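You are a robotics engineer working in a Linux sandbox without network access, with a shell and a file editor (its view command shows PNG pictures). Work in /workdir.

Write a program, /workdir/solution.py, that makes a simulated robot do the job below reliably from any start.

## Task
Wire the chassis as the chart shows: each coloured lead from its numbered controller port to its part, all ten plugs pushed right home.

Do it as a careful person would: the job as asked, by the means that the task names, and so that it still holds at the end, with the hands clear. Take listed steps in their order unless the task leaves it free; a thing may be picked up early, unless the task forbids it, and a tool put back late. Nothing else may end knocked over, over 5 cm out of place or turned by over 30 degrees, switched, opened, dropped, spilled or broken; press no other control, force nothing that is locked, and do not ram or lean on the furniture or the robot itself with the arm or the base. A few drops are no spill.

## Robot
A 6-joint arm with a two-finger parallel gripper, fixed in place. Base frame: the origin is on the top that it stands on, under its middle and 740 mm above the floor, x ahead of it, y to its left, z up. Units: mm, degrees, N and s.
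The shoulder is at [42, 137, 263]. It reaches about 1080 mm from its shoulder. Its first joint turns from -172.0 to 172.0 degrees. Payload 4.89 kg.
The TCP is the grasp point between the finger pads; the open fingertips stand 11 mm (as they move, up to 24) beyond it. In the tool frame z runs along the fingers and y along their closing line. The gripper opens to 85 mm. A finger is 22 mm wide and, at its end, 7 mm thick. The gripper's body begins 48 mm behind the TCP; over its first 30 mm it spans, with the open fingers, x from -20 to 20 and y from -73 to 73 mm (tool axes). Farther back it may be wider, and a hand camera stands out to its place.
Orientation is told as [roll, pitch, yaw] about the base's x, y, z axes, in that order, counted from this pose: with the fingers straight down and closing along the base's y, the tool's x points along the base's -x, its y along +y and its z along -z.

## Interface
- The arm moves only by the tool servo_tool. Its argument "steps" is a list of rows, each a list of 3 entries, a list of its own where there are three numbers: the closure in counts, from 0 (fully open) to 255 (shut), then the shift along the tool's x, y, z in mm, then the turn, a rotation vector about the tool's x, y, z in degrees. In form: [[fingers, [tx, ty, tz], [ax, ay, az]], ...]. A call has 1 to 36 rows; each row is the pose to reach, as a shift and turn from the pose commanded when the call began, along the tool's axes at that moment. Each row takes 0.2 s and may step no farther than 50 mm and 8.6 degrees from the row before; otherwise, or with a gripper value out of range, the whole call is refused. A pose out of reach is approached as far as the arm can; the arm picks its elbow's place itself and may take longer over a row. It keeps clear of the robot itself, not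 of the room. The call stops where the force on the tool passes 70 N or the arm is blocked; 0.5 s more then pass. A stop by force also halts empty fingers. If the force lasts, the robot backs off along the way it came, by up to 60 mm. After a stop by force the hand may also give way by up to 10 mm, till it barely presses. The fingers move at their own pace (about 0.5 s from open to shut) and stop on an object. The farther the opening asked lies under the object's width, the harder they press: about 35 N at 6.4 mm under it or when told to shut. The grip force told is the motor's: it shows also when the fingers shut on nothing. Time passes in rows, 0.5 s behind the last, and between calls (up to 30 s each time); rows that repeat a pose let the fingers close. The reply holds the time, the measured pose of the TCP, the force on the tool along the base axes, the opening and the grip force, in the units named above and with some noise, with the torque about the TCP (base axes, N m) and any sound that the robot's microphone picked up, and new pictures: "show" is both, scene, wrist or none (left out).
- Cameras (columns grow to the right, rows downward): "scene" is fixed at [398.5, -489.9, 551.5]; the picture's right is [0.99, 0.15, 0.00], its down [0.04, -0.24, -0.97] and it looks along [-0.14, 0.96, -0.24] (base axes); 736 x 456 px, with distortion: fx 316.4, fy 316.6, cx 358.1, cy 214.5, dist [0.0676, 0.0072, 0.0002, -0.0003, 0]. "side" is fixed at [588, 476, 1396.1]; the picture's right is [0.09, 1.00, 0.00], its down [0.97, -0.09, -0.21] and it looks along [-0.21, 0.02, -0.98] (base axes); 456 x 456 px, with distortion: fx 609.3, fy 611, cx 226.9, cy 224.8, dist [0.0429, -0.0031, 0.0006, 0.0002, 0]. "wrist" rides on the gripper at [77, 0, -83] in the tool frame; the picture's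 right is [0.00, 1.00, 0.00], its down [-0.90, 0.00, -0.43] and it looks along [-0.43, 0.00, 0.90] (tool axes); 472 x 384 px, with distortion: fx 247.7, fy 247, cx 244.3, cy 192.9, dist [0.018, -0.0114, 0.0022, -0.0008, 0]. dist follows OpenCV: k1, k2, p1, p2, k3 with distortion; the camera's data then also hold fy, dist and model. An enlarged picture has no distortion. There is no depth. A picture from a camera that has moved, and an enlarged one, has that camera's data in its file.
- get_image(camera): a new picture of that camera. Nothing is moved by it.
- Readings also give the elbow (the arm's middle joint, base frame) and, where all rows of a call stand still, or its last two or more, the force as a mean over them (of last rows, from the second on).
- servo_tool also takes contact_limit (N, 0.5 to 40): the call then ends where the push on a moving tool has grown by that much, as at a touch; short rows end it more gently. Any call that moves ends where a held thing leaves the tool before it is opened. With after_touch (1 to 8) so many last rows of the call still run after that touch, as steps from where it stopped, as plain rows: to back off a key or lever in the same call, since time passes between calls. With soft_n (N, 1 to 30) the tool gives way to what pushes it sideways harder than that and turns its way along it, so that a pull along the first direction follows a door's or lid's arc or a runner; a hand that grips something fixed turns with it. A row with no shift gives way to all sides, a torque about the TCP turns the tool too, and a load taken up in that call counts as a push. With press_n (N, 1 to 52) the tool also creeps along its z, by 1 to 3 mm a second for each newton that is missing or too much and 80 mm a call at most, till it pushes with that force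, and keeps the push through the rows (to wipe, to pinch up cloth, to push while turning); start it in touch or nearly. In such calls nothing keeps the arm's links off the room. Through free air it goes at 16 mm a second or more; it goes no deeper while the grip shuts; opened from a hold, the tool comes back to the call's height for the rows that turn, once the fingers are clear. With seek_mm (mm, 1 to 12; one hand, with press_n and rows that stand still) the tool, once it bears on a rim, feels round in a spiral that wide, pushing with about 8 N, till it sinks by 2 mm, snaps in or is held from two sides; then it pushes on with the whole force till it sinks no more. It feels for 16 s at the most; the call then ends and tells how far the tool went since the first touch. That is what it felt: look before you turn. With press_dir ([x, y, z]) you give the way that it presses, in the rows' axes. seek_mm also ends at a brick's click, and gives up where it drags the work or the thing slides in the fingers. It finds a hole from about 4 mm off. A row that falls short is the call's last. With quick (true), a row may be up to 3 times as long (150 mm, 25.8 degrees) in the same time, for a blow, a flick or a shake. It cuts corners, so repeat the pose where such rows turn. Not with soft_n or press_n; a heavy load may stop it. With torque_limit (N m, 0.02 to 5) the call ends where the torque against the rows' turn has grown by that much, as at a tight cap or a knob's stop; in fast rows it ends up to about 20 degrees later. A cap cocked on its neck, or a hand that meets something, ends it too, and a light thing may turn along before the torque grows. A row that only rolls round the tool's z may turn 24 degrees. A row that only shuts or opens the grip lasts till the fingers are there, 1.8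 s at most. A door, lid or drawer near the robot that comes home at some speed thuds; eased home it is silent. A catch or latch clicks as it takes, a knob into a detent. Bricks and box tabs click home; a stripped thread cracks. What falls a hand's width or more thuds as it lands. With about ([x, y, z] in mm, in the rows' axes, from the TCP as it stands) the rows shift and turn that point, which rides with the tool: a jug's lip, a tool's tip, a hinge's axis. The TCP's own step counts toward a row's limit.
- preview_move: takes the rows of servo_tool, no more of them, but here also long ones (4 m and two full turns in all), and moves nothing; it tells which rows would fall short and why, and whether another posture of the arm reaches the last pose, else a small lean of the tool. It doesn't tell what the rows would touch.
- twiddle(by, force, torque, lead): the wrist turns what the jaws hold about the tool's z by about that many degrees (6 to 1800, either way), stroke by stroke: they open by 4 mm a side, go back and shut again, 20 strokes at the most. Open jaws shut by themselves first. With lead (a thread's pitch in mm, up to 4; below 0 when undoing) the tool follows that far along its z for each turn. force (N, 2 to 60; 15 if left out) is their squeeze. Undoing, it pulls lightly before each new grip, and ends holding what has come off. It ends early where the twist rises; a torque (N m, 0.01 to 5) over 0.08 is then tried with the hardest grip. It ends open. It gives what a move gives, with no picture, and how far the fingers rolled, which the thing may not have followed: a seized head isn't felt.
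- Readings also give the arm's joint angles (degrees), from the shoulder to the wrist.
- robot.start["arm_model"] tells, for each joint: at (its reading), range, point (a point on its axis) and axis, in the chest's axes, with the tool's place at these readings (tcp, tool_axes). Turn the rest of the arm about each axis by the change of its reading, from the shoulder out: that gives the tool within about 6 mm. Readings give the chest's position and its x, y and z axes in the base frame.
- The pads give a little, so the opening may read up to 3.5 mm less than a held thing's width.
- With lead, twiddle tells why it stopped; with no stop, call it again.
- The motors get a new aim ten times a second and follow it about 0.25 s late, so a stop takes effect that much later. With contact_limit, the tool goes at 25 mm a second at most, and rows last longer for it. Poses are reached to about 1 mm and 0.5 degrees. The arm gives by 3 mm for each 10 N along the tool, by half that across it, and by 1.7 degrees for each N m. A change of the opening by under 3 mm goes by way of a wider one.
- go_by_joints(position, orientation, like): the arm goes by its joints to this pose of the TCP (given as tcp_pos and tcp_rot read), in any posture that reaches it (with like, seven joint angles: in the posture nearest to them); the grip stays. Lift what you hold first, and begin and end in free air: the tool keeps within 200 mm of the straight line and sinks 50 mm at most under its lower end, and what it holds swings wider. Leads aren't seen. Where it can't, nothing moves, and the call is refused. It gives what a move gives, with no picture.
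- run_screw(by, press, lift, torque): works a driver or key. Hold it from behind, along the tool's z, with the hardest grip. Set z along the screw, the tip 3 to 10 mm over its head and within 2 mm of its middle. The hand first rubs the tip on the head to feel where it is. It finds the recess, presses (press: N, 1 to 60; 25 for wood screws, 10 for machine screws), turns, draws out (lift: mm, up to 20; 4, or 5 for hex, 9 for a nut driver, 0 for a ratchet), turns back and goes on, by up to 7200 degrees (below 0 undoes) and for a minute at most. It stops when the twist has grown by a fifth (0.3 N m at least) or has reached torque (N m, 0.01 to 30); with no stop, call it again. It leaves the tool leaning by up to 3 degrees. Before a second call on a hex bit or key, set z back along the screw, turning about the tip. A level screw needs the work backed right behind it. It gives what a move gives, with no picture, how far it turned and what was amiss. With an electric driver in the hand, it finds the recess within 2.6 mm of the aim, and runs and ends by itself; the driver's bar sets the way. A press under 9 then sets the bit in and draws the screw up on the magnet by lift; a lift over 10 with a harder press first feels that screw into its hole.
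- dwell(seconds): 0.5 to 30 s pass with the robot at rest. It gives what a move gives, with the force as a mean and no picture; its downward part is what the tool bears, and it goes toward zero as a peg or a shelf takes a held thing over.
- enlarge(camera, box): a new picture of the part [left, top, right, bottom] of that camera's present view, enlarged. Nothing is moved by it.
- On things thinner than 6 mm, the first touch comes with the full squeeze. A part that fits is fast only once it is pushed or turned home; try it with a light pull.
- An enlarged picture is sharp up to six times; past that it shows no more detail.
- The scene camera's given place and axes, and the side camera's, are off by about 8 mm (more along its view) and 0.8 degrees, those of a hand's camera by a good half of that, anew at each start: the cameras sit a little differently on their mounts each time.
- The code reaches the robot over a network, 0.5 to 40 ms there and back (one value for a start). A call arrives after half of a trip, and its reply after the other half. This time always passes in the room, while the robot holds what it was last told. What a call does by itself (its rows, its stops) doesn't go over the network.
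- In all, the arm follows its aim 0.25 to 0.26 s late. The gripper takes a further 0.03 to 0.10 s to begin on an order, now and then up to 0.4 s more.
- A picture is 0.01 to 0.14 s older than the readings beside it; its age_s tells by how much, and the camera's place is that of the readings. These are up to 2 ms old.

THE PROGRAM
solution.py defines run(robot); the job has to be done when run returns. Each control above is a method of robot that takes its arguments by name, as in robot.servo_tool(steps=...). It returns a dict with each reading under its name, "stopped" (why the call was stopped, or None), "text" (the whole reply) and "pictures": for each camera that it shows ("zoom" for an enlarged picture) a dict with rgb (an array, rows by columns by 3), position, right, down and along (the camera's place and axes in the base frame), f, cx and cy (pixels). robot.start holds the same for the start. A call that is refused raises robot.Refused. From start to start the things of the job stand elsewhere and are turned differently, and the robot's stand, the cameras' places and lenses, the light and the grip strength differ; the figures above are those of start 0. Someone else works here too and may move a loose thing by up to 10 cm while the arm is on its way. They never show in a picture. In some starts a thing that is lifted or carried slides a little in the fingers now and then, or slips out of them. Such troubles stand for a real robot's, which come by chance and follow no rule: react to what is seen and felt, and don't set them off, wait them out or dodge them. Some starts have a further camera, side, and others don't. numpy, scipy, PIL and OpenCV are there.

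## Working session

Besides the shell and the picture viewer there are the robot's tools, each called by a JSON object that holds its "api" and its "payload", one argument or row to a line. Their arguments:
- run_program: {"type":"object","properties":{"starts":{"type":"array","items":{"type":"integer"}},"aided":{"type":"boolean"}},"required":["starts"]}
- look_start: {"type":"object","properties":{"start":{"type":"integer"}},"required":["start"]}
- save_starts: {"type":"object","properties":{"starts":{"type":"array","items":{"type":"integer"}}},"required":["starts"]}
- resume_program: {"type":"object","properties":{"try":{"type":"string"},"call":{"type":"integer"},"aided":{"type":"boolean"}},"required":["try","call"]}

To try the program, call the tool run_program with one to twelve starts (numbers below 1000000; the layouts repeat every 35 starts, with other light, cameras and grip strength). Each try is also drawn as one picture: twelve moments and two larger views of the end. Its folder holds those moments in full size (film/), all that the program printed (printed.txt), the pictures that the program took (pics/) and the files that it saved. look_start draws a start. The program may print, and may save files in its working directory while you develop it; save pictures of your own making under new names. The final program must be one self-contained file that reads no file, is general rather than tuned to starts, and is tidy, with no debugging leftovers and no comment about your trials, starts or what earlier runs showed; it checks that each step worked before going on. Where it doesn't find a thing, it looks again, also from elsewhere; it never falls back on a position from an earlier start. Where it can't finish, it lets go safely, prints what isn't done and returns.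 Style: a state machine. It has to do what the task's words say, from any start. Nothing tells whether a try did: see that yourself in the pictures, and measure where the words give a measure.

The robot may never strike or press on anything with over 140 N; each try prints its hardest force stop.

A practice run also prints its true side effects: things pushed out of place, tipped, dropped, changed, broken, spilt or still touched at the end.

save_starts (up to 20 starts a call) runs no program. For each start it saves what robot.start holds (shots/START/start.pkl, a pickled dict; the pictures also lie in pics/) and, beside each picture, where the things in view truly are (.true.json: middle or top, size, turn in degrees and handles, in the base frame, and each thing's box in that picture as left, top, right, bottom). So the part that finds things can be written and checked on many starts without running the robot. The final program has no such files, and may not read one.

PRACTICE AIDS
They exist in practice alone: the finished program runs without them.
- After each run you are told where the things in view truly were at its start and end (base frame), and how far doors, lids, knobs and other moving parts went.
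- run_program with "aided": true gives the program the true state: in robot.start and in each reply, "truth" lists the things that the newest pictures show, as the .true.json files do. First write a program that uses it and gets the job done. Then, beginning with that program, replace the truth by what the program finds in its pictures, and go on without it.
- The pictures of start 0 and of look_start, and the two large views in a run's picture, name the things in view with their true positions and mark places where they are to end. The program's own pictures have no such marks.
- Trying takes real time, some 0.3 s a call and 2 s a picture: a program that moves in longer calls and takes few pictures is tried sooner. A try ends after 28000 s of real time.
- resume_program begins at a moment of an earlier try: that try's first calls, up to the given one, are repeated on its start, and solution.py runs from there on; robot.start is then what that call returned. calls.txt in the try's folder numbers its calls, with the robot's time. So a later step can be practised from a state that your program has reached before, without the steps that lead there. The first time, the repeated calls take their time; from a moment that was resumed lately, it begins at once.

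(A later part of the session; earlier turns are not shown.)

```bash
cd /workdir && cat src/h_job.py; cat tools/insp.py tools/replay.py tools/lib.py
```

```text
# ------------------------------------------------------------------ the job

CLEAR_HEIGHT = 135.0
SNAG_FORCE = 4.5
MOST_TRIES, MOST_CHECKS = 10, 4
# Where the chassis is looked for: the TCP's place and the hand's tilt.
SEARCH_VIEWS = [((340, 500, 170), 35), ((400, 500, 190), 35), ((370, 380, 180), 35), ((370, 620, 180), 35),
                ((460, 500, 220), 30), ((460, 330, 220), 30), ((460, 680, 220), 30)]
# Views of the sockets that calibrate the camera: place along the chassis, height, yaw, tilt, roll.
CALIBRATION_VIEWS = [(200, 100, 25, 42, 0), (40, 105, 0, 35, -25), (0, 80, 0, 22, 0), (-40, 105, 0, 35, 25),
                     (-170, 100, -28, 42, 0)]
# Views of the bench, before the chassis and along it; the later ones serve while a plug is missing.
SURVEY_VIEWS = [(200, -220), (200, 20), (200, 260), (290, -100), (290, 140), (270, -360), (270, 380),
                (150, -100), (150, 140)]
# The camera's places for a close look at a plug, from the plug. They keep the bench's glare away from it.
CLOSE_VIEWS = [(100, 75, 190), (185, 0, 170), (100, -75, 190)]


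class Job:
    """Each state does one step, checks it and returns the next state."""

    def __init__(self, robot):
        self.arm = Arm(robot)
        self.camera = Camera(robot, self.arm)
        self.chassis = None
        self.wiring, self.partners = {}, {}
        self.filled = set()
        self.tries, self.checks = Counter(), 0
        self.failed = {name: Counter() for name in SOCKETS}
        self.phantoms = []
        self.socket = self.plug = self.clutter = self.grasp = None

    # ---- helpers

    def travel(self, goal, rest=1):
        """Go to a pose above everything on the bench."""
        here = self.arm.pose
        way = [pose.at_height(max(pose.pos[2], CLEAR_HEIGHT)) for pose in (here, goal)]
        if not passable(way):
            way.insert(1, Pose(self.chassis.point(200, 0, 200), np.clip((here.yaw + goal.yaw) / 2, -200, -60)))
        if way[0].pos[2] < here.pos[2] + 1:
            way.pop(0)
        return self.arm.move(*way, *([goal] if goal.pos[2] < CLEAR_HEIGHT else []), rest=rest)

    def look_from(self, point, place, yaws, zoom):
        """A sight of a point from the first yaw that the arm can take; None if there is none."""
        self.arm.opening = OPEN
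        for yaw in yaws:
            pose = self.camera.pose_to_see(point, place, self.chassis.yaw + yaw)
            if pose.reachable() and not self.travel(pose):
                return self.camera.look_at(point, zoom)
        return None

    def sight(self, view):
        plugs = [np.vstack(seated(self.chassis, name, self.wiring[name]).pieces()[1:3]) for name in self.filled]
        return Sight(view, self.arm.width, self.chassis.bulk() + plugs)

    def held_centre(self):
        return self.arm.pose.place(self.grasp.hold.centre)

    def holds_plug(self):
        return self.arm.opening == SHUT and self.arm.width > PLUG_HEIGHT - 3

    def let_go(self):
        """Open just enough and draw the fingers back the way they point."""
        self.arm.grip(max(self.arm.width, PLUG_HEIGHT) + 5.5)
        back = self.arm.pose.shifted(-25 * self.arm.pose.axes[:, 2])
        clear = back.at_height(max(back.pos[2], 105.0))
        if self.arm.move(back, clear, step=12.0, contact_limit=SNAG_FORCE):
            self.arm.move(self.arm.pose.shifted(-8 * UP))
            self.arm.grip(self.arm.opening + 20)
            self.arm.move(clear, step=12.0, contact_limit=2 * SNAG_FORCE)

    def set_back(self, why):
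        print(f"{self.wiring[self.socket]} plug for {self.socket}: {why}")

    # ---- states

    def locate(self):
        """Find the chassis, and calibrate the camera on its sockets."""
        arm = self.arm
        height = max(arm.pose.pos[2], 340.0)
        bearing = np.degrees(np.arctan2(*(arm.pose.pos - ARM_ROOT)[1::-1]))
        outward = replace(arm.pose, pos=ARM_ROOT + 560 * heading(bearing - np.clip(bearing - 60, -10, 10)))
        arm.move(arm.pose.at_height(height), outward.at_height(height), Pose(np.array([340.0, 500.0, 330.0]), -90))
        for place, tilt in SEARCH_VIEWS:
            arm.move(Pose(np.array(place, float), 0, tilt), rest=1)
            view = self.camera.look()
            chassis = guess_chassis(view)
            if chassis is None:
                continue
            seen = [(view, find_holes(view))]
            for along, up, yaw, tilt, roll in CALIBRATION_VIEWS:
                pose = Pose(chassis.point(75, along, up), chassis.yaw + yaw, tilt, roll)
                if pose.reachable() and not arm.move(pose, rest=1):
                    view = self.camera.look()
                    seen.append((view, find_holes(view)))
                for within in (14, 4):
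                    sightings = [(view, match_holes(view, holes, chassis, within)) for view, holes in seen]
                    chassis, misfit = fit_chassis(self.camera, chassis, sightings)
            arm.move(arm.pose.at_height(170))
            if misfit < 0.5 and sum(len(found) for _, found in sightings) >= 18:
                self.chassis = chassis
                return self.read
            self.camera.set_error(np.zeros(6))
        print("The chassis was not found.")
        return self.finish

    def read(self):
        """Read from the chart which lead joins which port and part."""
        for port, colour, part in read_chart():
            self.wiring.update({port: colour, part: colour})
            self.partners.update({port: part, part: port})
        return self.survey

    def survey(self):
        """Find the loose plugs and choose the one to wire next."""
        wanted = [name for name in self.wiring if name not in self.filled and self.tries[name] < MOST_TRIES]
        if not wanted:
            return self.check
        needed = Counter(self.wiring[name] for name in self.wiring if name not in self.filled)
        found = {colour: [] for colour in needed}
        first = sorted(SURVEY_VIEWS[:3], key=lambda view: view[1], reverse=self.chassis.local(self.arm.pose.pos)[1] > 0)
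        self.arm.opening = OPEN
        for index, (out, along) in enumerate(first + SURVEY_VIEWS[3:]):
            if index >= 3 and all(sum(likeness > 0.65 for likeness, _ in found[colour]) >= count
                                  for colour, count in needed.items()):
                break
            poses = [Pose(self.chassis.point(out, along, 200), self.chassis.yaw + yaw, 15) for yaw in (-3, -20, -40)]
            poses = [pose for pose in poses if pose.reachable()]
            if not poses or self.travel(poses[0]):
                continue
            sight = self.sight(self.camera.look())
            for colour in found:
                fresh = [(likeness - 0.25 * sum(other.colour == colour and np.linalg.norm(other.centre - plug.centre) < 15
                                                for other in self.phantoms), plug)
                         for likeness, plug in find_plugs(sight, self.chassis, colour)]
                found[colour] = distinct(found[colour] + fresh)

        loose = {}
        for colour, plugs in found.items():
            plugs = [plug for likeness, plug in plugs[:needed[colour]] if likeness > 0.2]
            plugs.sort(key=lambda plug: self.chassis.local(plug.centre)[1])
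            sockets = [name for name in SOCKETS if self.wiring[name] == colour and name not in self.filled]
            if len(plugs) == 1:
                sockets.sort(key=lambda name: np.linalg.norm(self.chassis.socket(name) - plugs[0].centre))
            loose.update((name, plug) for name, plug in zip(sockets, plugs) if name in wanted)
        if not loose:
            return self.check
        self.socket = next_socket(self.wiring, self.partners, loose, frozenset(self.filled), self.chassis, self.tries)
        self.plug = loose[self.socket]
        self.tries[self.socket] += 1
        return self.inspect

    def inspect(self):
        """Measure the chosen plug and what lies round it, and plan the grasp."""
        chassis, rough = self.chassis, self.plug
        sights = []
        for out, along, up in CLOSE_VIEWS:
            place = rough.centre + out * chassis.out + along * chassis.along + up * UP
            view = self.look_from(rough.centre, place, (0, -15, -30, -45), 2.0)
            if view:
                sights.append(self.sight(view))
        self.plug = measure_plug(sights, chassis, rough) if len(sights) > 1 else None
        if self.plug is None:
            self.phantoms.append(rough)
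            self.set_back("not there at a close look")
            return self.survey
        self.clutter = find_clutter(sights, chassis, self.plug)

        # The plug should swing round to its socket the way that leaves its cable in a plain loop.
        yaws = [chassis.yaw + wrap(self.plug.yaw - chassis.yaw)]
        side = np.sign(SOCKETS[self.socket][0] - SOCKETS[self.partners[self.socket]][0])
        if side * (yaws[0] - chassis.yaw) > 120:
            yaws.insert(0, yaws[0] - 360 * side)
        self.grasp = plan_grasp(self.plug, yaws, self.clutter, chassis, self.filled, self.socket, self.failed[self.socket])
        if self.grasp is None:
            self.set_back("the fingers can't get at it")
            return self.survey
        return self.take

    def take(self):
        """Come down beside the plug's sides and shut the fingers on it."""
        arm, grasp = self.arm, self.grasp
        arm.opening = grasp.opening
        above = grasp.entry.shifted(-60 * grasp.entry.axes[:, 2])
        self.failed[self.socket][grasp.manner] += 1
        if self.travel(above, rest=0):
            self.set_back("the way to it is blocked")
            return self.survey
        arm.settle(above)
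        for goal in (grasp.entry, grasp.pose):
            if np.linalg.norm(goal.pos - arm.pose.pos) < 5:
                continue
            near = goal.toward(arm.pose, 4 / np.linalg.norm(goal.pos - arm.pose.pos))
            stopped = arm.move(near, step=8.0, contact_limit=5.0) or arm.move(goal, step=1.5, contact_limit=4.0)
            if stopped and np.linalg.norm(goal.pos - arm.pose.pos) > 3.5:
                self.set_back("the fingers met something")
                self.let_go()
                return self.survey
            if stopped:
                arm.move(arm.pose.shifted(0.8 * UP))
        centre = arm.pose.axes.T @ (self.plug.centre - arm.pose.pos) * [1, 0, 1]
        self.grasp = replace(grasp, hold=replace(grasp.hold, centre=centre))
        arm.grip(SHUT)

        if abs(arm.width - PLUG_WIDTH[self.plug.kind]) < 1.4 and not self.plug.on_side:
            self.failed[self.socket][grasp.manner] -= 1
            return self.carry if grasp.free else self.uncover
        if abs(arm.width - PLUG_HEIGHT) < 1.4:
            return self.tip_over if grasp.free else self.uncover
        self.set_back(f"the fingers shut to {arm.width:.1f} mm")
        if arm.width > PLUG_HEIGHT:
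            return self.uncover
        self.let_go()
        return self.survey

    def uncover(self):
        """Slide the plug out from among the other cables and let go of it."""
        partner = self.partners[self.socket]
        anchor = self.chassis.socket(partner) if partner in self.filled else None
        place = free_place(self.plug, self.clutter, self.chassis, anchor)
        lifted = self.arm.pose.shifted(3 * UP)
        way = [lifted, lifted.shifted(place - self.plug.centre)]
        if passable(way):
            self.arm.move(*way, step=10.0, contact_limit=SNAG_FORCE)
        self.let_go()
        return self.survey

    def tip_over(self):
        """Lay a flat plug that stands on its narrow side down on its broad one."""
        hold, chassis = self.grasp.hold, self.chassis
        out, along, _ = chassis.local(self.plug.centre)
        centre = chassis.point(np.clip(out, 140, 200), along, 30)
        lifted = self.arm.pose.shifted(55 * UP)
        sides = (1, -1) if self.tries[self.socket] % 2 else (-1, 1)
        for side in sides:
            way = [lifted, hold.pose(centre + 35 * UP, chassis.yaw), hold.pose(centre + 35 * UP, chassis.yaw, roll=55 * side),
                   hold.pose(centre, chassis.yaw, roll=55 * side)]
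            if passable(way):
                if not self.arm.move(*way, step=20.0, contact_limit=SNAG_FORCE):
                    self.let_go()
                    return self.survey
                break
        return self.put_down

    def carry(self):
        """Bring the plug before its socket."""
        arm = self.arm
        way = carry_way(self.grasp.hold, arm.pose, self.chassis, self.socket, self.plug.kind)
        start = arm.pose
        stopped = arm.move(*way, step=15.0, swing=6.0, contact_limit=SNAG_FORCE)
        if not self.holds_plug():
            self.set_back("it slipped out of the fingers")
            self.let_go()
            return self.survey
        if stopped:
            self.set_back("its lead caught on something")
            arm.move(arm.pose.toward(start.at_height(arm.pose.pos[2]), 0.25), step=15.0, contact_limit=SNAG_FORCE)
            return self.put_down
        arm.settle(way[-1], within=0.4)
        return self.insert

    def insert(self):
        """Feel the plug into its socket, push it home and try it with a light pull."""
        arm, out = self.arm, self.chassis.out
        arm.move(arm.pose.shifted(-(TIP_LENGTH[self.plug.kind] + 14) * out), step=2.0, contact_limit=4.0)
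        if self.holds_plug():
            arm.send([arm.pose] * 3, press_n=18.0, press_dir=(arm.pose.axes.T @ -out).tolist(), seek_mm=6.0)
            arm.move(arm.pose.shifted(-10 * out), step=1.0, contact_limit=14.0)
            home = arm.pose
            fast = arm.move(home.shifted(4 * out), step=0.5, contact_limit=2.5) and (arm.pose.pos - home.pos) @ out < 1.5
            if fast and self.holds_plug() and self.chassis.local(self.held_centre())[0] < PLUG_LENGTH / 2 + 7:
                self.filled.add(self.socket)
                self.phantoms.clear()
                self.let_go()
                return self.survey
        self.set_back("it did not go home")
        arm.move(arm.pose.shifted(35 * out), step=5.0, contact_limit=25.0)
        return self.put_down

    def put_down(self):
        """Lay the held plug on the bench in the open."""
        arm, hold = self.arm, self.grasp.hold
        if self.holds_plug():
            out, along, up = self.chassis.local(self.held_centre())
            above = hold.pose(self.chassis.point(np.clip(out, 120, 200), along, up), hold.yaw(arm.pose))
            if passable([arm.pose, above]):
                arm.move(above, step=15.0, contact_limit=SNAG_FORCE)
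            arm.move(arm.pose.shifted(min(PLUG_HEIGHT / 2 + 2 - up, 0) * UP), step=5.0, contact_limit=SNAG_FORCE)
        self.let_go()
        return self.survey

    def check(self):
        """Look at every socket that should be filled."""
        return self.finish

    def finish(self):
        """Take the hand away and tell what isn't done."""
        if self.chassis:
            self.travel(Pose(self.chassis.point(220, 0, 260), self.chassis.yaw - 3), rest=0)
        missing = [f"{colour} plug in {name}" for name, colour in self.wiring.items() if name not in self.filled]
        print("Not done: " + ", ".join(missing) if missing else "All ten plugs are home." if self.wiring else "Nothing is wired.")
        return None


def run(robot):
    job = Job(robot)
    state = job.locate
    while state:
        state = state()
exec(open('/workdir/tools/replay.py').read())
import re
PAL={'yellow':(255,230,0),'red':(255,0,0),'blue':(0,80,255),'black':(200,0,200),'white':(255,255,255)}
WIR={};PAR={}
for port,colour,part in [(1,"yellow","SWITCH"),(2,"black","FAN"),(3,"red","POWER"),(4,"white","SENSOR"),(5,"blue","DISPLAY")]: WIR.update({port:colour,part:colour}); PAR.update({port:part,part:port})
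def steps(d):
    """[(k0,k1,socket,rough,filled,line)] for each inspect state"""
    L=[l for l in open(d+'/trace.txt') if re.match(r'\s*\d+ t=',l)]; out=[]; filled=set(); txt=open(d+'/trace.txt').read().split('\n')
    for a,b,c in zip(L,L[1:],L[2:]):
        if 'survey->inspect' in a:
            m=re.search(r'cpu=\d+ (\w+) (\w+) \[(.*?)\] y(-?\d+)',a); s=m[1]; s=int(s) if s.isdigit() else s
            out.append((int(b.split()[0]),int(c.split()[0]),s,Plug(m[2],np.array(m[3].split(),float),float(m[4])),set(filled),b))
        if 'insert->survey' in a: filled.add(s)
    return out
def sights_of(ch,V,log,k0,k1,filled):
    hid=ch.bulk()+[np.vstack(seated(ch,n,WIR[n]).pieces()[1:3]) for n in filled]
    return [Sight(v,85,hid) for k,v,t in V if k0<=k<k1]
def draw(SS,ch,p,cl,tag,classes=False):
    items=[]
    for S in SS:
        im=S.view.rgb.copy()
        if classes:
            im=np.zeros_like(im)
            for c in LEADS: im=np.maximum(im,(S.shares[c][...,None]*PAL[c]).astype(np.uint8))
        im[~S.known]=im[~S.known]//2+40
        if p is not None:
            for pc in p.pieces(): cv2.polylines(im,[cv2.convexHull(np.round(S.view.project(pc)*16).astype(np.int32))],True,(0,255,255),1,8,4)
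        items.append((tag,im))
    while len(items)<3: items.append((tag,np.zeros((384,472,3),np.uint8)))
    top=np.zeros((384,472,3),np.uint8)
    if p is not None:
        f=lambda q:np.round(np.c_[236-(q[:,1]-p.centre[1])*2.1,192-(q[:,0]-p.centre[0])*2.1]).astype(np.int32)
        for u in f(cl.lumps): cv2.circle(top,tuple(u),1,(120,120,120),-1)
        o=np.argsort(cl.strands[:,2])
        for u,z in zip(f(cl.strands[o]),cl.strands[o,2]): cv2.circle(top,tuple(u),2,(0,200,0) if z<4.5 else (0,200,255) if z<11 else (255,255,0) if z<25 else (255,60,60),-1)
        for pc in p.pieces(): cv2.polylines(top,[cv2.convexHull(f(pc))],True,(255,255,255),1)
    return items+[(tag,top)]
if __name__=='__main__':
    items=[]; cache={}
    for a in sys.argv[1:]:
        d,k=a.rstrip('c').split(':'); d='runs/'+d
        if d not in cache: cache={d:replay(d)}
        cam,ch,V,log=cache[d]
        k0,k1,s,rough,filled,line=[x for x in steps(d) if x[0]==int(k)][0]
        SS=sights_of(ch,V,log,k0,k1,filled); p=measure_plug(SS,ch,rough) if len(SS)>1 else None; cl=None
        if p is not None:
            cl=find_clutter(SS,ch,p); g=plan_grasp(p,[wrap(p.yaw)],cl,ch,filled,s,Counter())
            print(a,p.colour,p.centre,round(p.yaw),round(p.pitch),round(p.roll),g and (g.manner,g.free),'over',len(covering(p,cl,ch)),covering(p,cl,ch)[:3].round().tolist())
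        items+=draw(SS,ch,p,cl,a,a.endswith('c'))
    sheet(items,4,scale=.8 if len(items)<=16 else .6)
import sys; sys.path.insert(0,'/workdir/tools')
from lib import *
import os
SRC='/workdir/src/'
for f in sorted(os.listdir(SRC)):
    if f[1]=='_' and f[0]<'x': exec(compile(open(SRC+f).read(),SRC+f,'exec'))
class Fake:
    pass
def replay(d):
    """-> camera, chassis, [(k, view, truth)]"""
    log=load(d); rb=Fake(); rb.start=log[0][2]; arm=Arm(rb); cam=Camera(rb,arm); V=[]
    for k,(n,kw,r) in enumerate(log):
        if n in('get_image','enlarge'):
            V.append((k,View(cam,arm.pose,list(r['pictures'].values())[-1]),r.get('truth')))
        elif 'joint angles' in r: arm.read(r)
    ch=guess_chassis(V[0][1]); H=[]
    for k,v,t in V[:6]:
        H.append((v,find_holes(v)))
        if len(H)>1:
            for w in (14,4):
                S=[(v,match_holes(v,h,ch,w)) for v,h in H]; ch,e=fit_chassis(cam,ch,S)
    return cam,ch,V,log
def true_plugs(truth):
    out=[]
    for t in truth or []:
        if t['name'].endswith('plug'):
            c=t['name'].split()[0]; phi=wrap(t['yaw']-90)
            out.append((c,np.array(t['centre'])+(0 if c in('red','black') else 1.5)*heading(phi),phi,t['tilt']))
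    return out
import pickle,cv2,numpy as np,sys,glob,os
np.set_printoptions(precision=2, suppress=True, linewidth=170)
def load(d):
    log=pickle.load(open(d+'/log.pkl','rb'))
    for n,kw,r in log:
        for p in r.get('pictures',{}).values():
            if p['rgb'].ndim<3: p['rgb']=cv2.imdecode(p['rgb'],1)
    return log
def pics(log): return [(k,list(r['pictures'].values())[-1]) for k,(n,kw,r) in enumerate(log) if n in('get_image','enlarge')]
def sheet(items,cols,out='view/m.png',scale=1,flip=True):
    ims=[]
    for tag,im in items:
        t=np.zeros((384,472,3),np.uint8)
        if im.ndim==2: im=np.dstack([im]*3)
        if im.shape[0]>384 or im.shape[1]>472:
            s=min(384/im.shape[0],472/im.shape[1]); im=cv2.resize(im,None,fx=s,fy=s,interpolation=cv2.INTER_AREA)[:384,:472]
        if flip: im=im[::-1,::-1]
        t[:im.shape[0],:im.shape[1]]=im
        if scale!=1: t=cv2.resize(t,None,fx=scale,fy=scale,interpolation=cv2.INTER_AREA)
        cv2.putText(t,str(tag),(3,14),0,.5,(255,0,255),1); ims.append(t)
    while len(ims)%cols: ims.append(ims[0]*0)
    cv2.imwrite(out,np.vstack([np.hstack(ims[k:k+cols]) for k in range(0,len(ims),cols)])[...,::-1])
```

```bash
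cd /workdir && cut -c1-260 runs/012_start13/trace.txt; ls runs/012_start13 runs/012_start13/film
```

```text
   1 t=19 locate->read cpu=1
  15 t=19 read->survey cpu=0
  15 t=26 survey->inspect cpu=3 FAN black [309.3 263.7   6.9] y13 p0 r0
  21 t=33 inspect->take cpu=3 FAN black [310.2 263.5   6.9] y15 p0 r0 true [311.0, 263.0, 7.0] 16 90 | flip=1 (15, 1.8, 0) open=21 free=1
  27 t=48 take->carry cpu=0 w=14.2
  34 t=57 carry->insert cpu=0
  38 t=68 insert->survey cpu=0 [38 6: F  [244.7 256.   68.1]] [39 3: it sank and bears again, or is held from two si snap [234.8 255.8  69. ]] [40 6: F  [234.8 255.7  69.2]] [41 5: F  [234.8 255.8  69.2]]
  44 t=80 survey->inspect cpu=2 2 black [278.9 368.    6.9] y0 p0 r0
  51 t=87 inspect->take cpu=2 2 black [279.5 367.3   6.8] y2 p1 r0 true [280.0, 367.0, 7.0] 2 90 | flip=0 (15, 1.8, 0) open=21 free=1
  57 t=98 take->carry cpu=0 w=13.9
  64 t=108 carry->insert cpu=0
  68 t=120 insert->survey cpu=0 [68 7: F  [241.7 462.   69.7]] [69 3: it sank and bears again, or is held from two si snap [234.8 461.8  71.3]] [70 7: F  [234.6 461.7  71.7]] [71 4: F  [234.9 461.6  71.3]]
  74 t=128 survey->inspect cpu=1 SWITCH yellow [286.9 565.3   6.9] y-2 p0 r0
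  80 t=132 inspect->take cpu=2 SWITCH yellow [285.8 565.    6.7] y-3 p0 r0 true [284.0, 565.0, 7.0] -3 90 | flip=0 (15, 1.8, 0) open=24 free=1
  86 t=142 take->carry cpu=0 w=17.3
  92 t=159 carry->insert cpu=0
  95 t=170 insert->survey cpu=0 [95 5: F  [247.1 338.5  68.8]] [96 3: it sank and bears again, or is held from two si snap [234.3 338.3  70.8]] [97 7: F  [234.2 338.4  70.9]] [98 4: F  [234.2 338.4  70.9]]
 101 t=178 survey->inspect cpu=2 1 yellow [319.  555.    6.9] y-79 p0 r0
 107 t=183 inspect->take cpu=2 1 yellow [319.3 554.9   6.7] y-79 p0 r1 true [319.0, 557.0, 7.0] -79 90 | flip=0 (15, 1.8, 0) open=24 free=0
 113 t=195 take->uncover cpu=0 w=17.1
 119 t=204 uncover->survey cpu=0
 122 t=212 survey->inspect cpu=2 1 yellow [375.4 508.2   6.9] y-85 p0 r0
 128 t=217 inspect->take cpu=2 1 yellow [375.1 508.8   6.7] y-86 p-0 r-0 true [375.0, 511.0, 7.0] -87 90 | flip=0 (-8, 1.8, 0) open=24 free=0
 134 t=229 take->uncover cpu=0 w=16.6
 139 t=237 uncover->survey cpu=0
 142 t=246 survey->inspect cpu=2 1 yellow [323.3 524.7   6.9] y-75 p0 r0
 148 t=252 inspect->take cpu=3 1 yellow [323.4 524.8   6.9] y-76 p-0 r0 true [323.0, 527.0, 7.0] -77 90 | flip=0 (15, 1.8, 0) open=24 free=0
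 154 t=265 take->uncover cpu=0 w=16.8
 161 t=272 uncover->survey cpu=0
 164 t=280 survey->inspect cpu=2 SENSOR white [332.6 220.9   6.9] y6 p0 r0
 170 t=286 inspect->take cpu=3 SENSOR white [332.4 221.1   6.8] y5 p0 r1 true [331.0, 221.0, 7.0] 5 90 | flip=0 (8, 1.8, 0) open=24 free=1
 176 t=297 take->carry cpu=0 w=17.3
 183 t=323 carry->insert cpu=0
 188 t=335 insert->survey cpu=0 [188 6: F  [245.1 641.7  68.8]] [189 3: it sank and bears again, or is held from two si snap [232.5 640.9  69.3]] [190 7: F  [232.5 640.9  69.4]] [191 5: F  [232.5 640.9  69.4]]
 194 t=343 survey->inspect cpu=2 5 blue [311.6 750.9   6.9] y8 p0 r0
 200 t=350 inspect->take cpu=3 5 blue [311.4 750.8   6.8] y10 p-0 r0 true [310.0, 750.0, 7.0] 10 90 | flip=0 (15, 1.8, 0) open=24 free=1
 206 t=360 take->carry cpu=0 w=17.5
 211 t=376 carry->insert cpu=0
 215 t=387 insert->survey cpu=0 [215 5: F  [247.4 569.9  68.7]] [216 3: it sank and bears again, or is held from two si snap [235.9 570.1  69.9]] [217 7: F  [235.8 570.2  70.1]] [218 3: F  [236.  570.2  69.9]]
 221 t=395 survey->inspect cpu=2 DISPLAY blue [312.9 776.    6.9] y-63 p0 r0
 227 t=401 inspect->take cpu=2 DISPLAY blue [312.8 776.9   6.7] y-63 p0 r0 true [312.0, 778.0, 7.0] -63 90 | flip=0 (15, 1.8, 0) open=24 free=0
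 231 t=411 take->uncover cpu=0 w=17.2
 235 t=419 uncover->survey cpu=0
 238 t=427 survey->inspect cpu=2 DISPLAY blue [303.5 721.5   6.9] y-52 p0 r0
 244 t=434 inspect->take cpu=3 DISPLAY blue [303.3 721.7   6.8] y-53 p0 r-0 true [303.0, 723.0, 7.0] -53 90 | flip=0 (15, 1.8, 0) open=24 free=1
 250 t=446 take->carry cpu=0 w=17.4
 257 t=455 carry->insert cpu=0
 261 t=467 insert->survey cpu=0 [261 6: F  [248.6 711.6  68.5]] [262 3: it sank and bears again, or is held from two si snap [236.6 711.1  69.2]] [263 8: F  [236.5 711.1  69.3]] [264 2: F  [236.5 711.2  69.3]]
 267 t=474 survey->inspect cpu=2 POWER red [283.1 478.6   6.9] y39 p0 r0
 273 t=480 inspect->take cpu=3 POWER red [283.1 477.9   7.6] y37 p-3 r1 true [283.0, 478.0, 8.0] 37 86 | flip=0 (15, 1.8, 0) open=21 free=0
 279 t=493 take->uncover cpu=0 w=13.9
 286 t=498 uncover->survey cpu=0
 288 t=505 survey->inspect cpu=2 POWER red [283.7 477.5   6.9] y40 p0 r0
 294 t=511 inspect->take cpu=3 POWER red [283.7 477.3   7.3] y40 p-2 r2 true [284.0, 477.0, 8.0] 39 86 | flip=1 (15, 1.8, 0) open=21 free=0
 300 t=525 take->uncover cpu=0 w=13.8
 305 t=533 uncover->survey cpu=0
 308 t=543 survey->inspect cpu=2 POWER red [329.1 470.1   6.9] y60 p0 r0
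 314 t=548 inspect->take cpu=3 POWER red [330.1 468.7   7.9] y56 p-5 r1 true [330.0, 468.0, 8.0] 56 84 | flip=1 (-8, 1.8, 0) open=18 free=0
 320 t=563 take->uncover cpu=0 w=14.0
 327 t=571 uncover->survey cpu=0 [327 7: F  [280.8 481.6  30.9]]
 330 t=580 survey->inspect cpu=2 1 yellow [286.  521.4   6.9] y-58 p0 r0
 336 t=586 inspect->take cpu=3 1 yellow [286.  523.2   7. ] y-58 p-0 r1 true [285.0, 525.0, 7.0] -59 90 | flip=0 (15, 1.8, -12) open=24 free=0
 342 t=600 take->uncover cpu=0 w=17.0
 351 t=609 uncover->survey cpu=0
 354 t=617 survey->inspect cpu=2 4 white [389.7 450.4   6.9] y103 p0 r0
 360 t=622 inspect->take cpu=4 4 white [391.2 445.9   9.9] y100 p-9 r-10 true [393.0, 444.0, 11.0] 101 82 | flip=1 (35, 4.8, 0) open=23 free=0
 366 t=636 take->uncover cpu=0 w=16.9
 373 t=645 uncover->survey cpu=0
 376 t=653 survey->inspect cpu=2 4 white [423.1 520.5   6.9] y104 p0 r0
 382 t=660 inspect->take cpu=3 4 white [424.9 511.3   7. ] y103 p-1 r0 true [426.0, 509.0, 7.0] 103 88 | flip=1 (15, 1.8, 0) open=24 free=0
 388 t=672 take->uncover cpu=0 w=17.2
 393 t=680 uncover->survey cpu=0
 396 t=688 survey->inspect cpu=2 4 white [385.  568.6   6.9] y83 p0 r0
 402 t=694 inspect->take cpu=2 4 white [386.5 569.4   9.3] y84 p0 r-26 true [386.0, 567.0, 8.0] 86 90 | flip=1 (15, 4.8, -36) open=24 free=0
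 408 t=710 take->uncover cpu=0 w=17.3
 416 t=718 uncover->survey cpu=0
 419 t=727 survey->inspect cpu=2 POWER red [322.4 532.5   6.9] y58 p0 r0
 425 t=733 inspect->take cpu=3 POWER red [321.9 531.8   6.8] y57 p0 r1 true [322.0, 531.0, 7.0] 58 90 | flip=1 (-25, 4.8, 0) open=21 free=0
 431 t=747 take->uncover cpu=0 w=14.1
 437 t=756 uncover->survey cpu=0
 440 t=765 survey->inspect cpu=2 4 white [445.5 591.4   6.9] y114 p0 r0
 446 t=771 inspect->take cpu=2 4 white [445.6 592.5   6.9] y114 p-0 r1 true [447.0, 591.0, 8.0] 115 90 | flip=1 (15, 1.8, -12) open=24 free=0
 452 t=786 take->uncover cpu=0 w=17.2
 461 t=794 uncover->survey cpu=0
 464 t=801 survey->inspect cpu=2 3 red [290.5 439.9   6.9] y15 p0 r0
 470 t=807 inspect->take cpu=2 3 red [290.3 439.9   6.8] y16 p1 r-0 true [290.0, 439.0, 7.0] 17 90 | flip=0 (15, 1.8, 50) open=21 free=0
 476 t=821 take->uncover cpu=0 w=14.1
 484 t=830 uncover->survey cpu=0
 487 t=837 survey->inspect cpu=2 3 red [345.8 487.3   6.9] y8 p0 r0
 493 t=843 inspect->take cpu=2 3 red [345.4 487.1   6.8] y8 p0 r-1 true [345.0, 487.0, 7.0] 8 90 | flip=0 (15, 1.8, 0) open=21 free=1
 499 t=852 take->carry cpu=0 w=14.2
 504 t=863 carry->insert cpu=0
 508 t=874 insert->survey cpu=0 [508 5: F  [245.2 497.8  68.7]] [509 3: it sank and bears again, or is held from two si snap [235.  497.9  70.4]] [510 7: F  [234.9 497.9  70.6]] [511 3: F  [234.9 497.9  70.5]]
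 514 t=882 survey->inspect cpu=2 1 yellow [318.7 514.7   6.9] y-82 p0 r0
 520 t=888 inspect->take cpu=2 1 yellow [322.  519.4  11. ] y-71 p-16 r0 true [322.0, 521.0, 11.0] -72 73 | flip=0 (15, 1.8, 0) open=24 free=0
 526 t=901 take->uncover cpu=0 w=17.2
 533 t=909 uncover->survey cpu=0
 536 t=917 survey->inspect cpu=1 POWER red [336.3 653.4   6.9] y-37 p0 r0
 542 t=922 inspect->take cpu=3 POWER red [336.  653.7   6.8] y-38 p0 r-1 true [336.0, 654.0, 7.0] -39 90 | flip=0 (8, 1.8, -12) open=21 free=0
 548 t=936 take->uncover cpu=0 w=13.9
 557 t=952 uncover->survey cpu=0 [557 5: F  [360.9 651.1  29.4]] [559 6: F  [362.5 650.   73.6]] [562 4: F  [358.2 647.8  86.2]]
 563 t=960 survey->inspect cpu=2 4 white [411.6 578.7   6.9] y97 p0 r0
 569 t=967 inspect->take cpu=2 4 white [411.9 579.5   9.3] y96 p1 r-26 true [412.0, 577.0, 8.0] 97 90 | flip=1 (15, 1.8, -12) open=27 free=1
 575 t=982 take->carry cpu=0 w=16.8
 584 t=995 carry->insert cpu=0
 588 t=1007 insert->survey cpu=0 [588 4: F  [250.7 533.4  66.8]] [589 3: it sank and bears again, or is held from two si snap [237.2 534.   70.5]] [590 7: F  [237.1 533.9  70.6]] [591 4: F  [237.2 534.   70.6]]
 594 t=1018 survey->inspect cpu=1 1 yellow [377.6 471.9   6.9] y-85 p0 r0
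 601 t=1023 inspect->take cpu=3 1 yellow [377.7 472.7   7.4] y-83 p-2 r1 true [378.0, 475.0, 8.0] -83 87 | flip=0 (-8, 1.8, 0) open=24 free=0
 607 t=1037 take->uncover cpu=0 w=17.0
 614 t=1046 uncover->survey cpu=0
 617 t=1053 survey->inspect cpu=1 POWER red [361.6 636.4   6.9] y-56 p0 r0
 623 t=1058 inspect->take cpu=3 POWER red [362.1 636.7   6.7] y-57 p-0 r89 true [362.0, 637.0, 7.0] -58 90 | flip=0 (-25, 4.8, 0) open=21 free=0
 629 t=1071 take->uncover cpu=0 w=14.1
 636 t=1079 uncover->survey cpu=0 [636 9: F  [418.4 623.2  35.2]]
 639 t=1086 survey->inspect cpu=1 1 yellow [413.7 415.    6.9] y-97 p0 r0
 645 t=1092 inspect->take cpu=2 1 yellow [413.8 415.    7.2] y-98 p0 r-2 true [415.0, 417.0, 8.0] -98 91 | flip=0 (15, 1.8, 0) open=24 free=0
 651 t=1105 take->uncover cpu=0 w=16.9
 658 t=1113 uncover->survey cpu=0
 661 t=1121 survey->inspect cpu=1 POWER red [424.2 619.1   6.9] y-46 p0 r0
 667 t=1125 inspect->take cpu=2 POWER red [423.9 619.3   6.9] y-45 p0 r-2 true [424.0, 619.0, 7.0] -45 90 | flip=0 (15, 1.8, 0) open=21 free=0
 673 t=1137 take->uncover cpu=0 w=14.0
 680 t=1145 uncover->survey cpu=0
 683 t=1151 survey->inspect cpu=1 1 yellow [383.8 458.9   6.9] y-86 p0 r0
 689 t=1157 inspect->take cpu=2 1 yellow [386.2 460.5  11.3] y-87 p-1 r-2 true [386.0, 462.0, 12.0] -88 90 | flip=0 (15, 1.8, 12) open=24 free=1
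 695 t=1170 take->carry cpu=0 w=17.0
 702 t=1182 carry->insert cpu=0
 706 t=1193 insert->survey cpu=0 [706 6: F  [246.2 426.   66.6]] [707 3: it sank and bears again, or is held from two si snap [233.9 426.4  67.7]] [708 7: F  [233.9 426.2  67.8]] [709 3: F  [233.9 426.3  67.8]]
 712 t=1200 survey->inspect cpu=1 POWER red [412.  567.9   6.9] y-23 p0 r0
 718 t=1205 inspect->take cpu=2 POWER red [411.9 568.5   6.7] y-24 p0 r0 true [412.0, 568.0, 7.0] -24 90 | flip=0 (15, 1.8, 24) open=21 free=0
 724 t=1218 take->uncover cpu=0 w=14.0
 733 t=1226 uncover->survey cpu=0
 736 t=1233 survey->inspect cpu=1 POWER red [401.2 514.8   6.9] y-23 p0 r0
 742 t=1238 inspect->take cpu=2 POWER red [401.2 515.    6.7] y-24 p0 r-0 true [401.0, 515.0, 7.0] -24 90 | flip=0 (15, 1.8, 0) open=21 free=1
 748 t=1248 take->carry cpu=0 w=13.9
 754 t=1268 carry->insert cpu=0
 758 t=1283 insert->survey cpu=0 [758 8: F  [242.  791.   68.8]] [759 3: it sank and bears again, or is held from two si snap [235.  790.7  70.5]] [760 7: F  [234.9 790.7  70.7]] [761 2: F  [234.9 790.7  70.6]]
 764 t=1283 survey->check cpu=0 POWER red [401.2 515.    6.7] y-24 p0 r-0
 764 t=1283 check->finish cpu=0
     !! All ten plugs are home.
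 764 t=1286 finish->None cpu=0
runs/012_start13:
calls.txt
film
film.png
log.pkl
pics
printed.txt
solution.py
trace.txt

runs/012_start13/film:
00_0s.png
01_40s.png
02_80s.png
03_135s.png
04_212s.png
05_296s.png
06_421s.png
07_586s.png
08_762s.png
09_945s.png
10_1105s.png
11_1286s.png
```

```bash
cd /workdir && cut -c1-230 runs/012_start28/trace.txt
```

```text
   1 t=18 locate->read cpu=1
  15 t=18 read->survey cpu=0
  15 t=26 survey->inspect cpu=2 FAN black [256.6 222.    6.2] y-177 p0 r0
  21 t=32 inspect->take cpu=3 FAN black [256.4 222.5   6.1] y2 p1 r0 true [257.0, 223.0, 7.0] 2 90 | flip=0 (15, 1.8, 0) open=21 free=1
  27 t=45 take->carry cpu=0 w=14.3 [32 4: F  [263.9 223.2  26.1]]
  35 t=52 carry->insert cpu=0
  37 t=63 insert->survey cpu=0 [37 6: F  [244.5 255.2  68.3]] [38 3: it sank and bears again, or is held from two si snap [235.1 256.7  69.3]] [39 7: F  [235.  256.7  69.6]] [40 3: F  [235.2 256.7  69.3]]
  43 t=70 survey->inspect cpu=2 2 black [248.8 331.5   6.2] y-0 p0 r0
  49 t=76 inspect->take cpu=2 2 black [257.2 329.3   6.2] y7 p0 r1 true [258.0, 329.0, 7.0] 7 89 | flip=0 (15, 1.8, 0) open=21 free=1
  55 t=86 take->carry cpu=0 w=14.0
  62 t=99 carry->insert cpu=0
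  66 t=109 insert->survey cpu=0 [66 5: F  [245.  461.9  70.1]] [67 3: it sank and bears again, or is held from two si snap [234.9 461.5  71.3]] [68 6: F  [234.7 461.6  71.6]] [69 1: F  [234.7 461.6  71.5]]
  72 t=116 survey->inspect cpu=2 SWITCH yellow [329.7 646.5   6.2] y-36 p0 r0
  78 t=121 inspect->take cpu=1 SWITCH yellow [328.8 646.4   6. ] y-36 p0 r-0 true [328.0, 648.0, 7.0] -36 90 | flip=0 (15, 1.8, 0) open=24 free=0
  84 t=132 take->uncover cpu=0 w=17.5
  91 t=138 uncover->survey cpu=0
  94 t=145 survey->inspect cpu=1 SWITCH yellow [302.1 623.9   6.2] y-28 p0 r0
 100 t=151 inspect->take cpu=1 SWITCH yellow [301.7 623.6   5.9] y-30 p0 r-0 true [300.0, 625.0, 7.0] -30 90 | flip=0 (15, 1.8, 0) open=24 free=0
 106 t=162 take->uncover cpu=0 w=17.5
 113 t=169 uncover->survey cpu=0
 116 t=176 survey->inspect cpu=1 SWITCH yellow [320.8 653.    6.2] y-38 p0 r0
 122 t=182 inspect->take cpu=3 SWITCH yellow [320.4 653.3   6.6] y-37 p0 r-2 true [319.0, 655.0, 7.0] -38 90 | flip=0 (15, 1.8, 0) open=24 free=0
 128 t=194 take->uncover cpu=0 w=17.6
 135 t=201 uncover->survey cpu=0
 138 t=208 survey->inspect cpu=2 5 blue [261.  741.2   6.2] y-19 p0 r0
 144 t=216 inspect->take cpu=2 5 blue [261.9 741.4   6.5] y-21 p2 r1 true [260.0, 742.0, 7.0] -22 90 | flip=0 (15, 1.8, 0) open=24 free=1
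 150 t=227 take->carry cpu=0 w=17.1
 157 t=243 carry->insert cpu=0
 161 t=254 insert->survey cpu=0 [161 5: F  [248.  569.9  67.5]] [162 3: it sank and bears again, or is held from two si snap [236.2 569.8  69.3]] [163 8: F  [236.1 570.   69.5]] [164 3: F  [236.2 569.9  69.4]]
 167 t=262 survey->inspect cpu=2 DISPLAY blue [293.3 790.8   6.2] y-63 p0 r0
 173 t=268 inspect->take cpu=2 DISPLAY blue [294.3 790.7   6.2] y-64 p0 r-0 true [294.0, 792.0, 7.0] -64 90 | flip=0 (15, 1.8, 0) open=24 free=1
 177 t=279 take->carry cpu=0 w=16.8
 184 t=289 carry->insert cpu=0
 187 t=301 insert->survey cpu=0 [187 5: F  [246.8 711.1  68. ]] [188 3: it sank and bears again, or is held from two si snap [234.6 710.7  69.6]] [189 7: F  [234.4 710.7  69.8]] [190 3: F  [234.7 710.7  69.6]]
 193 t=308 survey->inspect cpu=2 POWER red [312.9 524.3   6.2] y-17 p0 r0
 199 t=314 inspect->take cpu=3 POWER red [312.2 523.7   6.2] y-20 p1 r0 true [312.0, 524.0, 7.0] -20 90 | flip=0 (15, 1.8, 0) open=21 free=1
 205 t=326 take->carry cpu=0 w=14.3
 212 t=345 carry->insert cpu=0
 216 t=356 insert->survey cpu=0 [216 6: F  [244.  790.8  68.4]] [217 3: it sank and bears again, or is held from two si snap [236.5 790.4  70.2]] [218 8: F  [236.4 790.3  70.3]] [219 2: F  [236.4 790.3  70.3]]
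 222 t=377 survey->inspect cpu=6 3 red [312.8 416.1   6.2] y95 p0 r0
 238 t=382 inspect->take cpu=3 3 red [317.2 415.4  10.5] y78 p-15 r18 true [318.0, 415.0, 12.0] 82 76 | flip=1 (-8, 4.8, 0) open=24 free=0
 244 t=397 take->uncover cpu=0 w=14.4
 251 t=404 uncover->survey cpu=0
 254 t=428 survey->inspect cpu=5 3 red [367.1 440.1   6.2] y83 p0 r0
 270 t=432 inspect->take cpu=3 3 red [367.4 439.5   6.2] y82 p-0 r2 true [368.0, 439.0, 7.0] 83 90 | flip=1 (15, 1.8, 0) open=21 free=0
 276 t=445 take->uncover cpu=0 w=14.1
 281 t=453 uncover->survey cpu=0
 284 t=462 survey->inspect cpu=2 3 red [408.5 476.8   6.2] y83 p0 r0
 290 t=467 inspect->take cpu=3 3 red [408.3 476.7   6.2] y82 p-0 r2 true [409.0, 476.0, 7.0] 84 90 | flip=1 (15, 1.8, 0) open=21 free=0
 296 t=481 take->uncover cpu=0 w=13.9
 303 t=488 uncover->survey cpu=0
 306 t=497 survey->inspect cpu=2 SENSOR white [289.  337.4   6.2] y-11 p0 r0
 312 t=502 inspect->take cpu=3 SENSOR white [290.6 337.1   7.7] y-11 p-1 r90 true [289.0, 337.0, 8.0] -11 87 | flip=0 (15, 1.8, 0) open=21 free=1
     !! white plug for SENSOR: the fingers shut to 17.5 mm
 318 t=514 take->uncover cpu=0 w=17.5
 325 t=520 uncover->survey cpu=0
 328 t=528 survey->inspect cpu=2 SENSOR white [305.4 367.5   6.2] y-19 p0 r0
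 334 t=534 inspect->take cpu=3 SENSOR white [305.3 367.5   6.1] y-19 p-0 r0 true [305.0, 368.0, 7.0] -19 89 | flip=0 (8, 1.8, 0) open=24 free=1
 340 t=546 take->carry cpu=0 w=17.1
 347 t=565 carry->insert cpu=0
 351 t=577 insert->survey cpu=0 [351 6: F  [244.8 640.1  66.8]] [352 3: it sank and bears again, or is held from two si snap [232.8 641.1  67.8]] [353 8: F  [232.6 640.9  68. ]] [354 2: F  [232.8 641.   67.8]]
 357 t=592 survey->inspect cpu=3 4 white [377.3 459.8   6.2] y85 p0 r0
 369 t=598 inspect->take cpu=3 4 white [379.  459.5   8.4] y84 p0 r-25 true [379.0, 456.0, 7.0] 85 90 | flip=1 (15, 1.8, -12) open=27 free=1
 375 t=614 take->carry cpu=0 w=17.2
 384 t=626 carry->insert cpu=0
 388 t=638 insert->survey cpu=0 [388 8: F  [243.8 534.3  67.2]] [389 3: it sank and bears again, or is held from two si snap [230.7 534.3  68.9]] [390 8: F  [230.5 534.3  69.1]] [391 2: F  [230.8 534.3  68.9]]
 394 t=649 survey->inspect cpu=1 SWITCH yellow [303.2 623.5   6.2] y-25 p0 r0
 401 t=655 inspect->take cpu=3 SWITCH yellow [303.3 623.5   6.1] y-31 p0 r0 true [302.0, 625.0, 7.0] -31 90 | flip=0 (15, 1.8, -36) open=24 free=0
     !! yellow plug for SWITCH: the fingers met something
 407 t=672 take->survey cpu=0 w=30.7 [413 4: F  [298.6 627.2  26. ]]
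 416 t=691 survey->inspect cpu=3 3 red [366.9 497.8   6.2] y71 p0 r0
 432 t=695 inspect->take cpu=3 3 red [366.7 497.1   6.3] y70 p0 r2 true [367.0, 497.0, 7.0] 71 90 | flip=1 (15, 1.8, 0) open=21 free=1
 438 t=708 take->carry cpu=0 w=14.1
 443 t=718 carry->insert cpu=0
 447 t=730 insert->survey cpu=0 [447 6: F  [244.3 497.7  69.4]] [448 3: it sank and bears again, or is held from two si snap [235.7 498.6  70.6]] [449 7: F  [235.7 498.7  70.6]] [450 5: F  [235.8 498.7  70.5]]
 453 t=741 survey->inspect cpu=1 SWITCH yellow [304.1 623.9   6.2] y-31 p0 r0
 460 t=747 inspect->take cpu=2 SWITCH yellow [303.2 623.8   6.2] y-31 p-1 r0 true [302.0, 625.0, 7.0] -31 90 | flip=0 (8, 1.8, 0) open=24 free=0
 466 t=758 take->uncover cpu=0 w=16.8
 472 t=764 uncover->survey cpu=0
 475 t=771 survey->inspect cpu=1 1 yellow [357.4 693.5   6.2] y-36 p0 r0
 481 t=777 inspect->take cpu=2 1 yellow [357.2 693.5   6.5] y-36 p-1 r-2 true [355.0, 695.0, 7.0] -37 90 | flip=0 (15, 1.8, 50) open=24 free=0
 487 t=792 take->uncover cpu=0 w=17.1
 495 t=800 uncover->survey cpu=0
 498 t=806 survey->inspect cpu=1 1 yellow [395.6 730.2   6.2] y-48 p0 r0
 504 t=812 inspect->take cpu=2 1 yellow [396.  731.1   5.9] y-49 p0 r0 true [395.0, 732.0, 7.0] -50 90 | flip=0 (15, 1.8, 0) open=24 free=0
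 508 t=823 take->uncover cpu=0 w=17.1
 515 t=831 uncover->survey cpu=0
 518 t=838 survey->inspect cpu=1 1 yellow [406.4 785.3   6.2] y-53 p0 r0
     !! yellow plug for 1: not there at a close look
 524 t=841 inspect->survey cpu=0
 526 t=858 survey->inspect cpu=2 1 yellow [406.2 786.    6.2] y-55 p0 r0
     !! yellow plug for 1: not there at a close look
 542 t=860 inspect->survey cpu=0
 544 t=877 survey->inspect cpu=2 1 yellow [406.5 785.6   6.2] y-54 p0 r0
     !! yellow plug for 1: not there at a close look
 560 t=879 inspect->survey cpu=0
 562 t=897 survey->inspect cpu=2 1 yellow [317.6 661.5   6.2] y-11 p0 r0
 578 t=901 inspect->take cpu=2 1 yellow [316.6 661.4   6. ] y-11 p0 r0 true [315.0, 662.0, 7.0] -11 90 | flip=0 (15, 1.8, 12) open=24 free=0
 584 t=914 take->uncover cpu=0 w=17.3
 593 t=921 uncover->survey cpu=0
 596 t=939 survey->inspect cpu=2 1 yellow [300.3 692.9   6.2] y-25 p0 r0
 612 t=944 inspect->take cpu=2 1 yellow [300.1 691.3   6. ] y-17 p0 r-0 true [299.0, 692.0, 7.0] -17 90 | flip=0 (25, 1.8, 12) open=24 free=0
 618 t=956 take->uncover cpu=0 w=16.9
 626 t=964 uncover->survey cpu=0
 629 t=983 survey->inspect cpu=2 1 yellow [294.5 656.8   6.2] y-14 p0 r0
 645 t=987 inspect->take cpu=2 1 yellow [293.3 656.9   6. ] y-13 p0 r0 true [292.0, 658.0, 7.0] -14 90 | flip=0 (15, 1.8, 36) open=21 free=0
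     !! yellow plug for 1: the fingers met something
 651 t=1002 take->survey cpu=0 w=26.4 [655 4: F  [320.2 650.4  26.3]]
 658 t=1021 survey->inspect cpu=2 1 yellow [294.1 656.8   6.2] y-13 p0 r0
 674 t=1026 inspect->take cpu=3 1 yellow [293.5 657.2   6. ] y-14 p0 r-1 true [292.0, 658.0, 7.0] -14 90 | flip=0 (25, 1.8, 24) open=21 free=0
 680 t=1040 take->uncover cpu=0 w=16.7
 689 t=1047 uncover->survey cpu=0
 692 t=1065 survey->inspect cpu=2 1 yellow [267.6 678.1   6.2] y-15 p0 r0
 708 t=1072 inspect->take cpu=3 1 yellow [267.9 678.4   6.2] y-16 p1 r0 true [266.0, 679.0, 7.0] -16 90 | flip=0 (25, 1.8, 0) open=24 free=1
 714 t=1083 take->carry cpu=0 w=17.1
 721 t=1102 carry->insert cpu=0
 725 t=1114 insert->survey cpu=0 [725 5: F  [252.4 425.8  67.5]] [726 3: it sank and bears again, or is held from two si snap [240.  425.9  69.9]] [727 8: F  [240.  425.9  70. ]] [728 3: F  [240.  425.9  70. ]]
 731 t=1125 survey->inspect cpu=1 SWITCH yellow [352.5 665.4   6.2] y-93 p0 r0
 741 t=1130 inspect->take cpu=2 SWITCH yellow [355.  664.4   9.9] y-90 p-10 r89 true [355.0, 666.0, 11.0] -180 79 | flip=0 (15, 1.8, -24) open=21 free=0
 747 t=1145 take->uncover cpu=0 w=14.1
 756 t=1152 uncover->survey cpu=0 [756 5: F  [371.9 647.5  30.1]]
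 759 t=1160 survey->inspect cpu=1 SWITCH yellow [368.1 648.8   6.2] y-109 p0 r0
 765 t=1166 inspect->take cpu=3 SWITCH yellow [371.  651.4  11.3] y-104 p-15 r97 true [372.0, 653.0, 13.0] -156 76 | flip=0 (-8, 1.8, -36) open=20 free=0
 771 t=1182 take->uncover cpu=0 w=13.9
 780 t=1195 uncover->survey cpu=0 [782 8: the held thing left the tool  [433.2 621.6 106.3]]
 786 t=1203 survey->inspect cpu=1 SWITCH yellow [422.9 612.3   6.2] y-139 p0 r0
 792 t=1209 inspect->take cpu=3 SWITCH yellow [423.6 611.    8.8] y-140 p0 r105 true [426.0, 612.0, 11.0] -144 88 | flip=0 (15, 1.8, 0) open=24 free=0
 798 t=1223 take->uncover cpu=0 w=14.0
 803 t=1231 uncover->survey cpu=0
 806 t=1240 survey->inspect cpu=1 SWITCH yellow [404.3 533.6   6.2] y164 p0 r0
 812 t=1246 inspect->take cpu=2 SWITCH yellow [405.5 533.   10.2] y165 p-4 r114 true [410.0, 532.0, 12.0] 150 82 | flip=1 (8, 1.8, 0) open=26 free=1
 818 t=1258 take->tip_over cpu=0 w=14.1
 825 t=1264 tip_over->put_down cpu=0 [825 22: F  [407.5 533.   80.8]]
 826 t=1273 put_down->survey cpu=0 [827 12: F  [408.5 532.1  25.6]]
 830 t=1282 survey->inspect cpu=1 SWITCH yellow [373.5 543.6   6.2] y19 p0 r0
 836 t=1288 inspect->take cpu=3 SWITCH yellow [374.3 539.6   8.3] y28 p4 r90 true [374.0, 539.0, 10.0] 118 96 | flip=0 (15, 1.8, 12) open=21 free=0
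 842 t=1302 take->uncover cpu=0 w=14.0
 851 t=1310 uncover->survey cpu=0
 854 t=1310 survey->check cpu=0 SWITCH yellow [374.3 539.6   8.3] y28 p4 r90
 854 t=1310 check->finish cpu=0
     !! Not done: yellow plug in SWITCH
 854 t=1311 finish->None cpu=0
```

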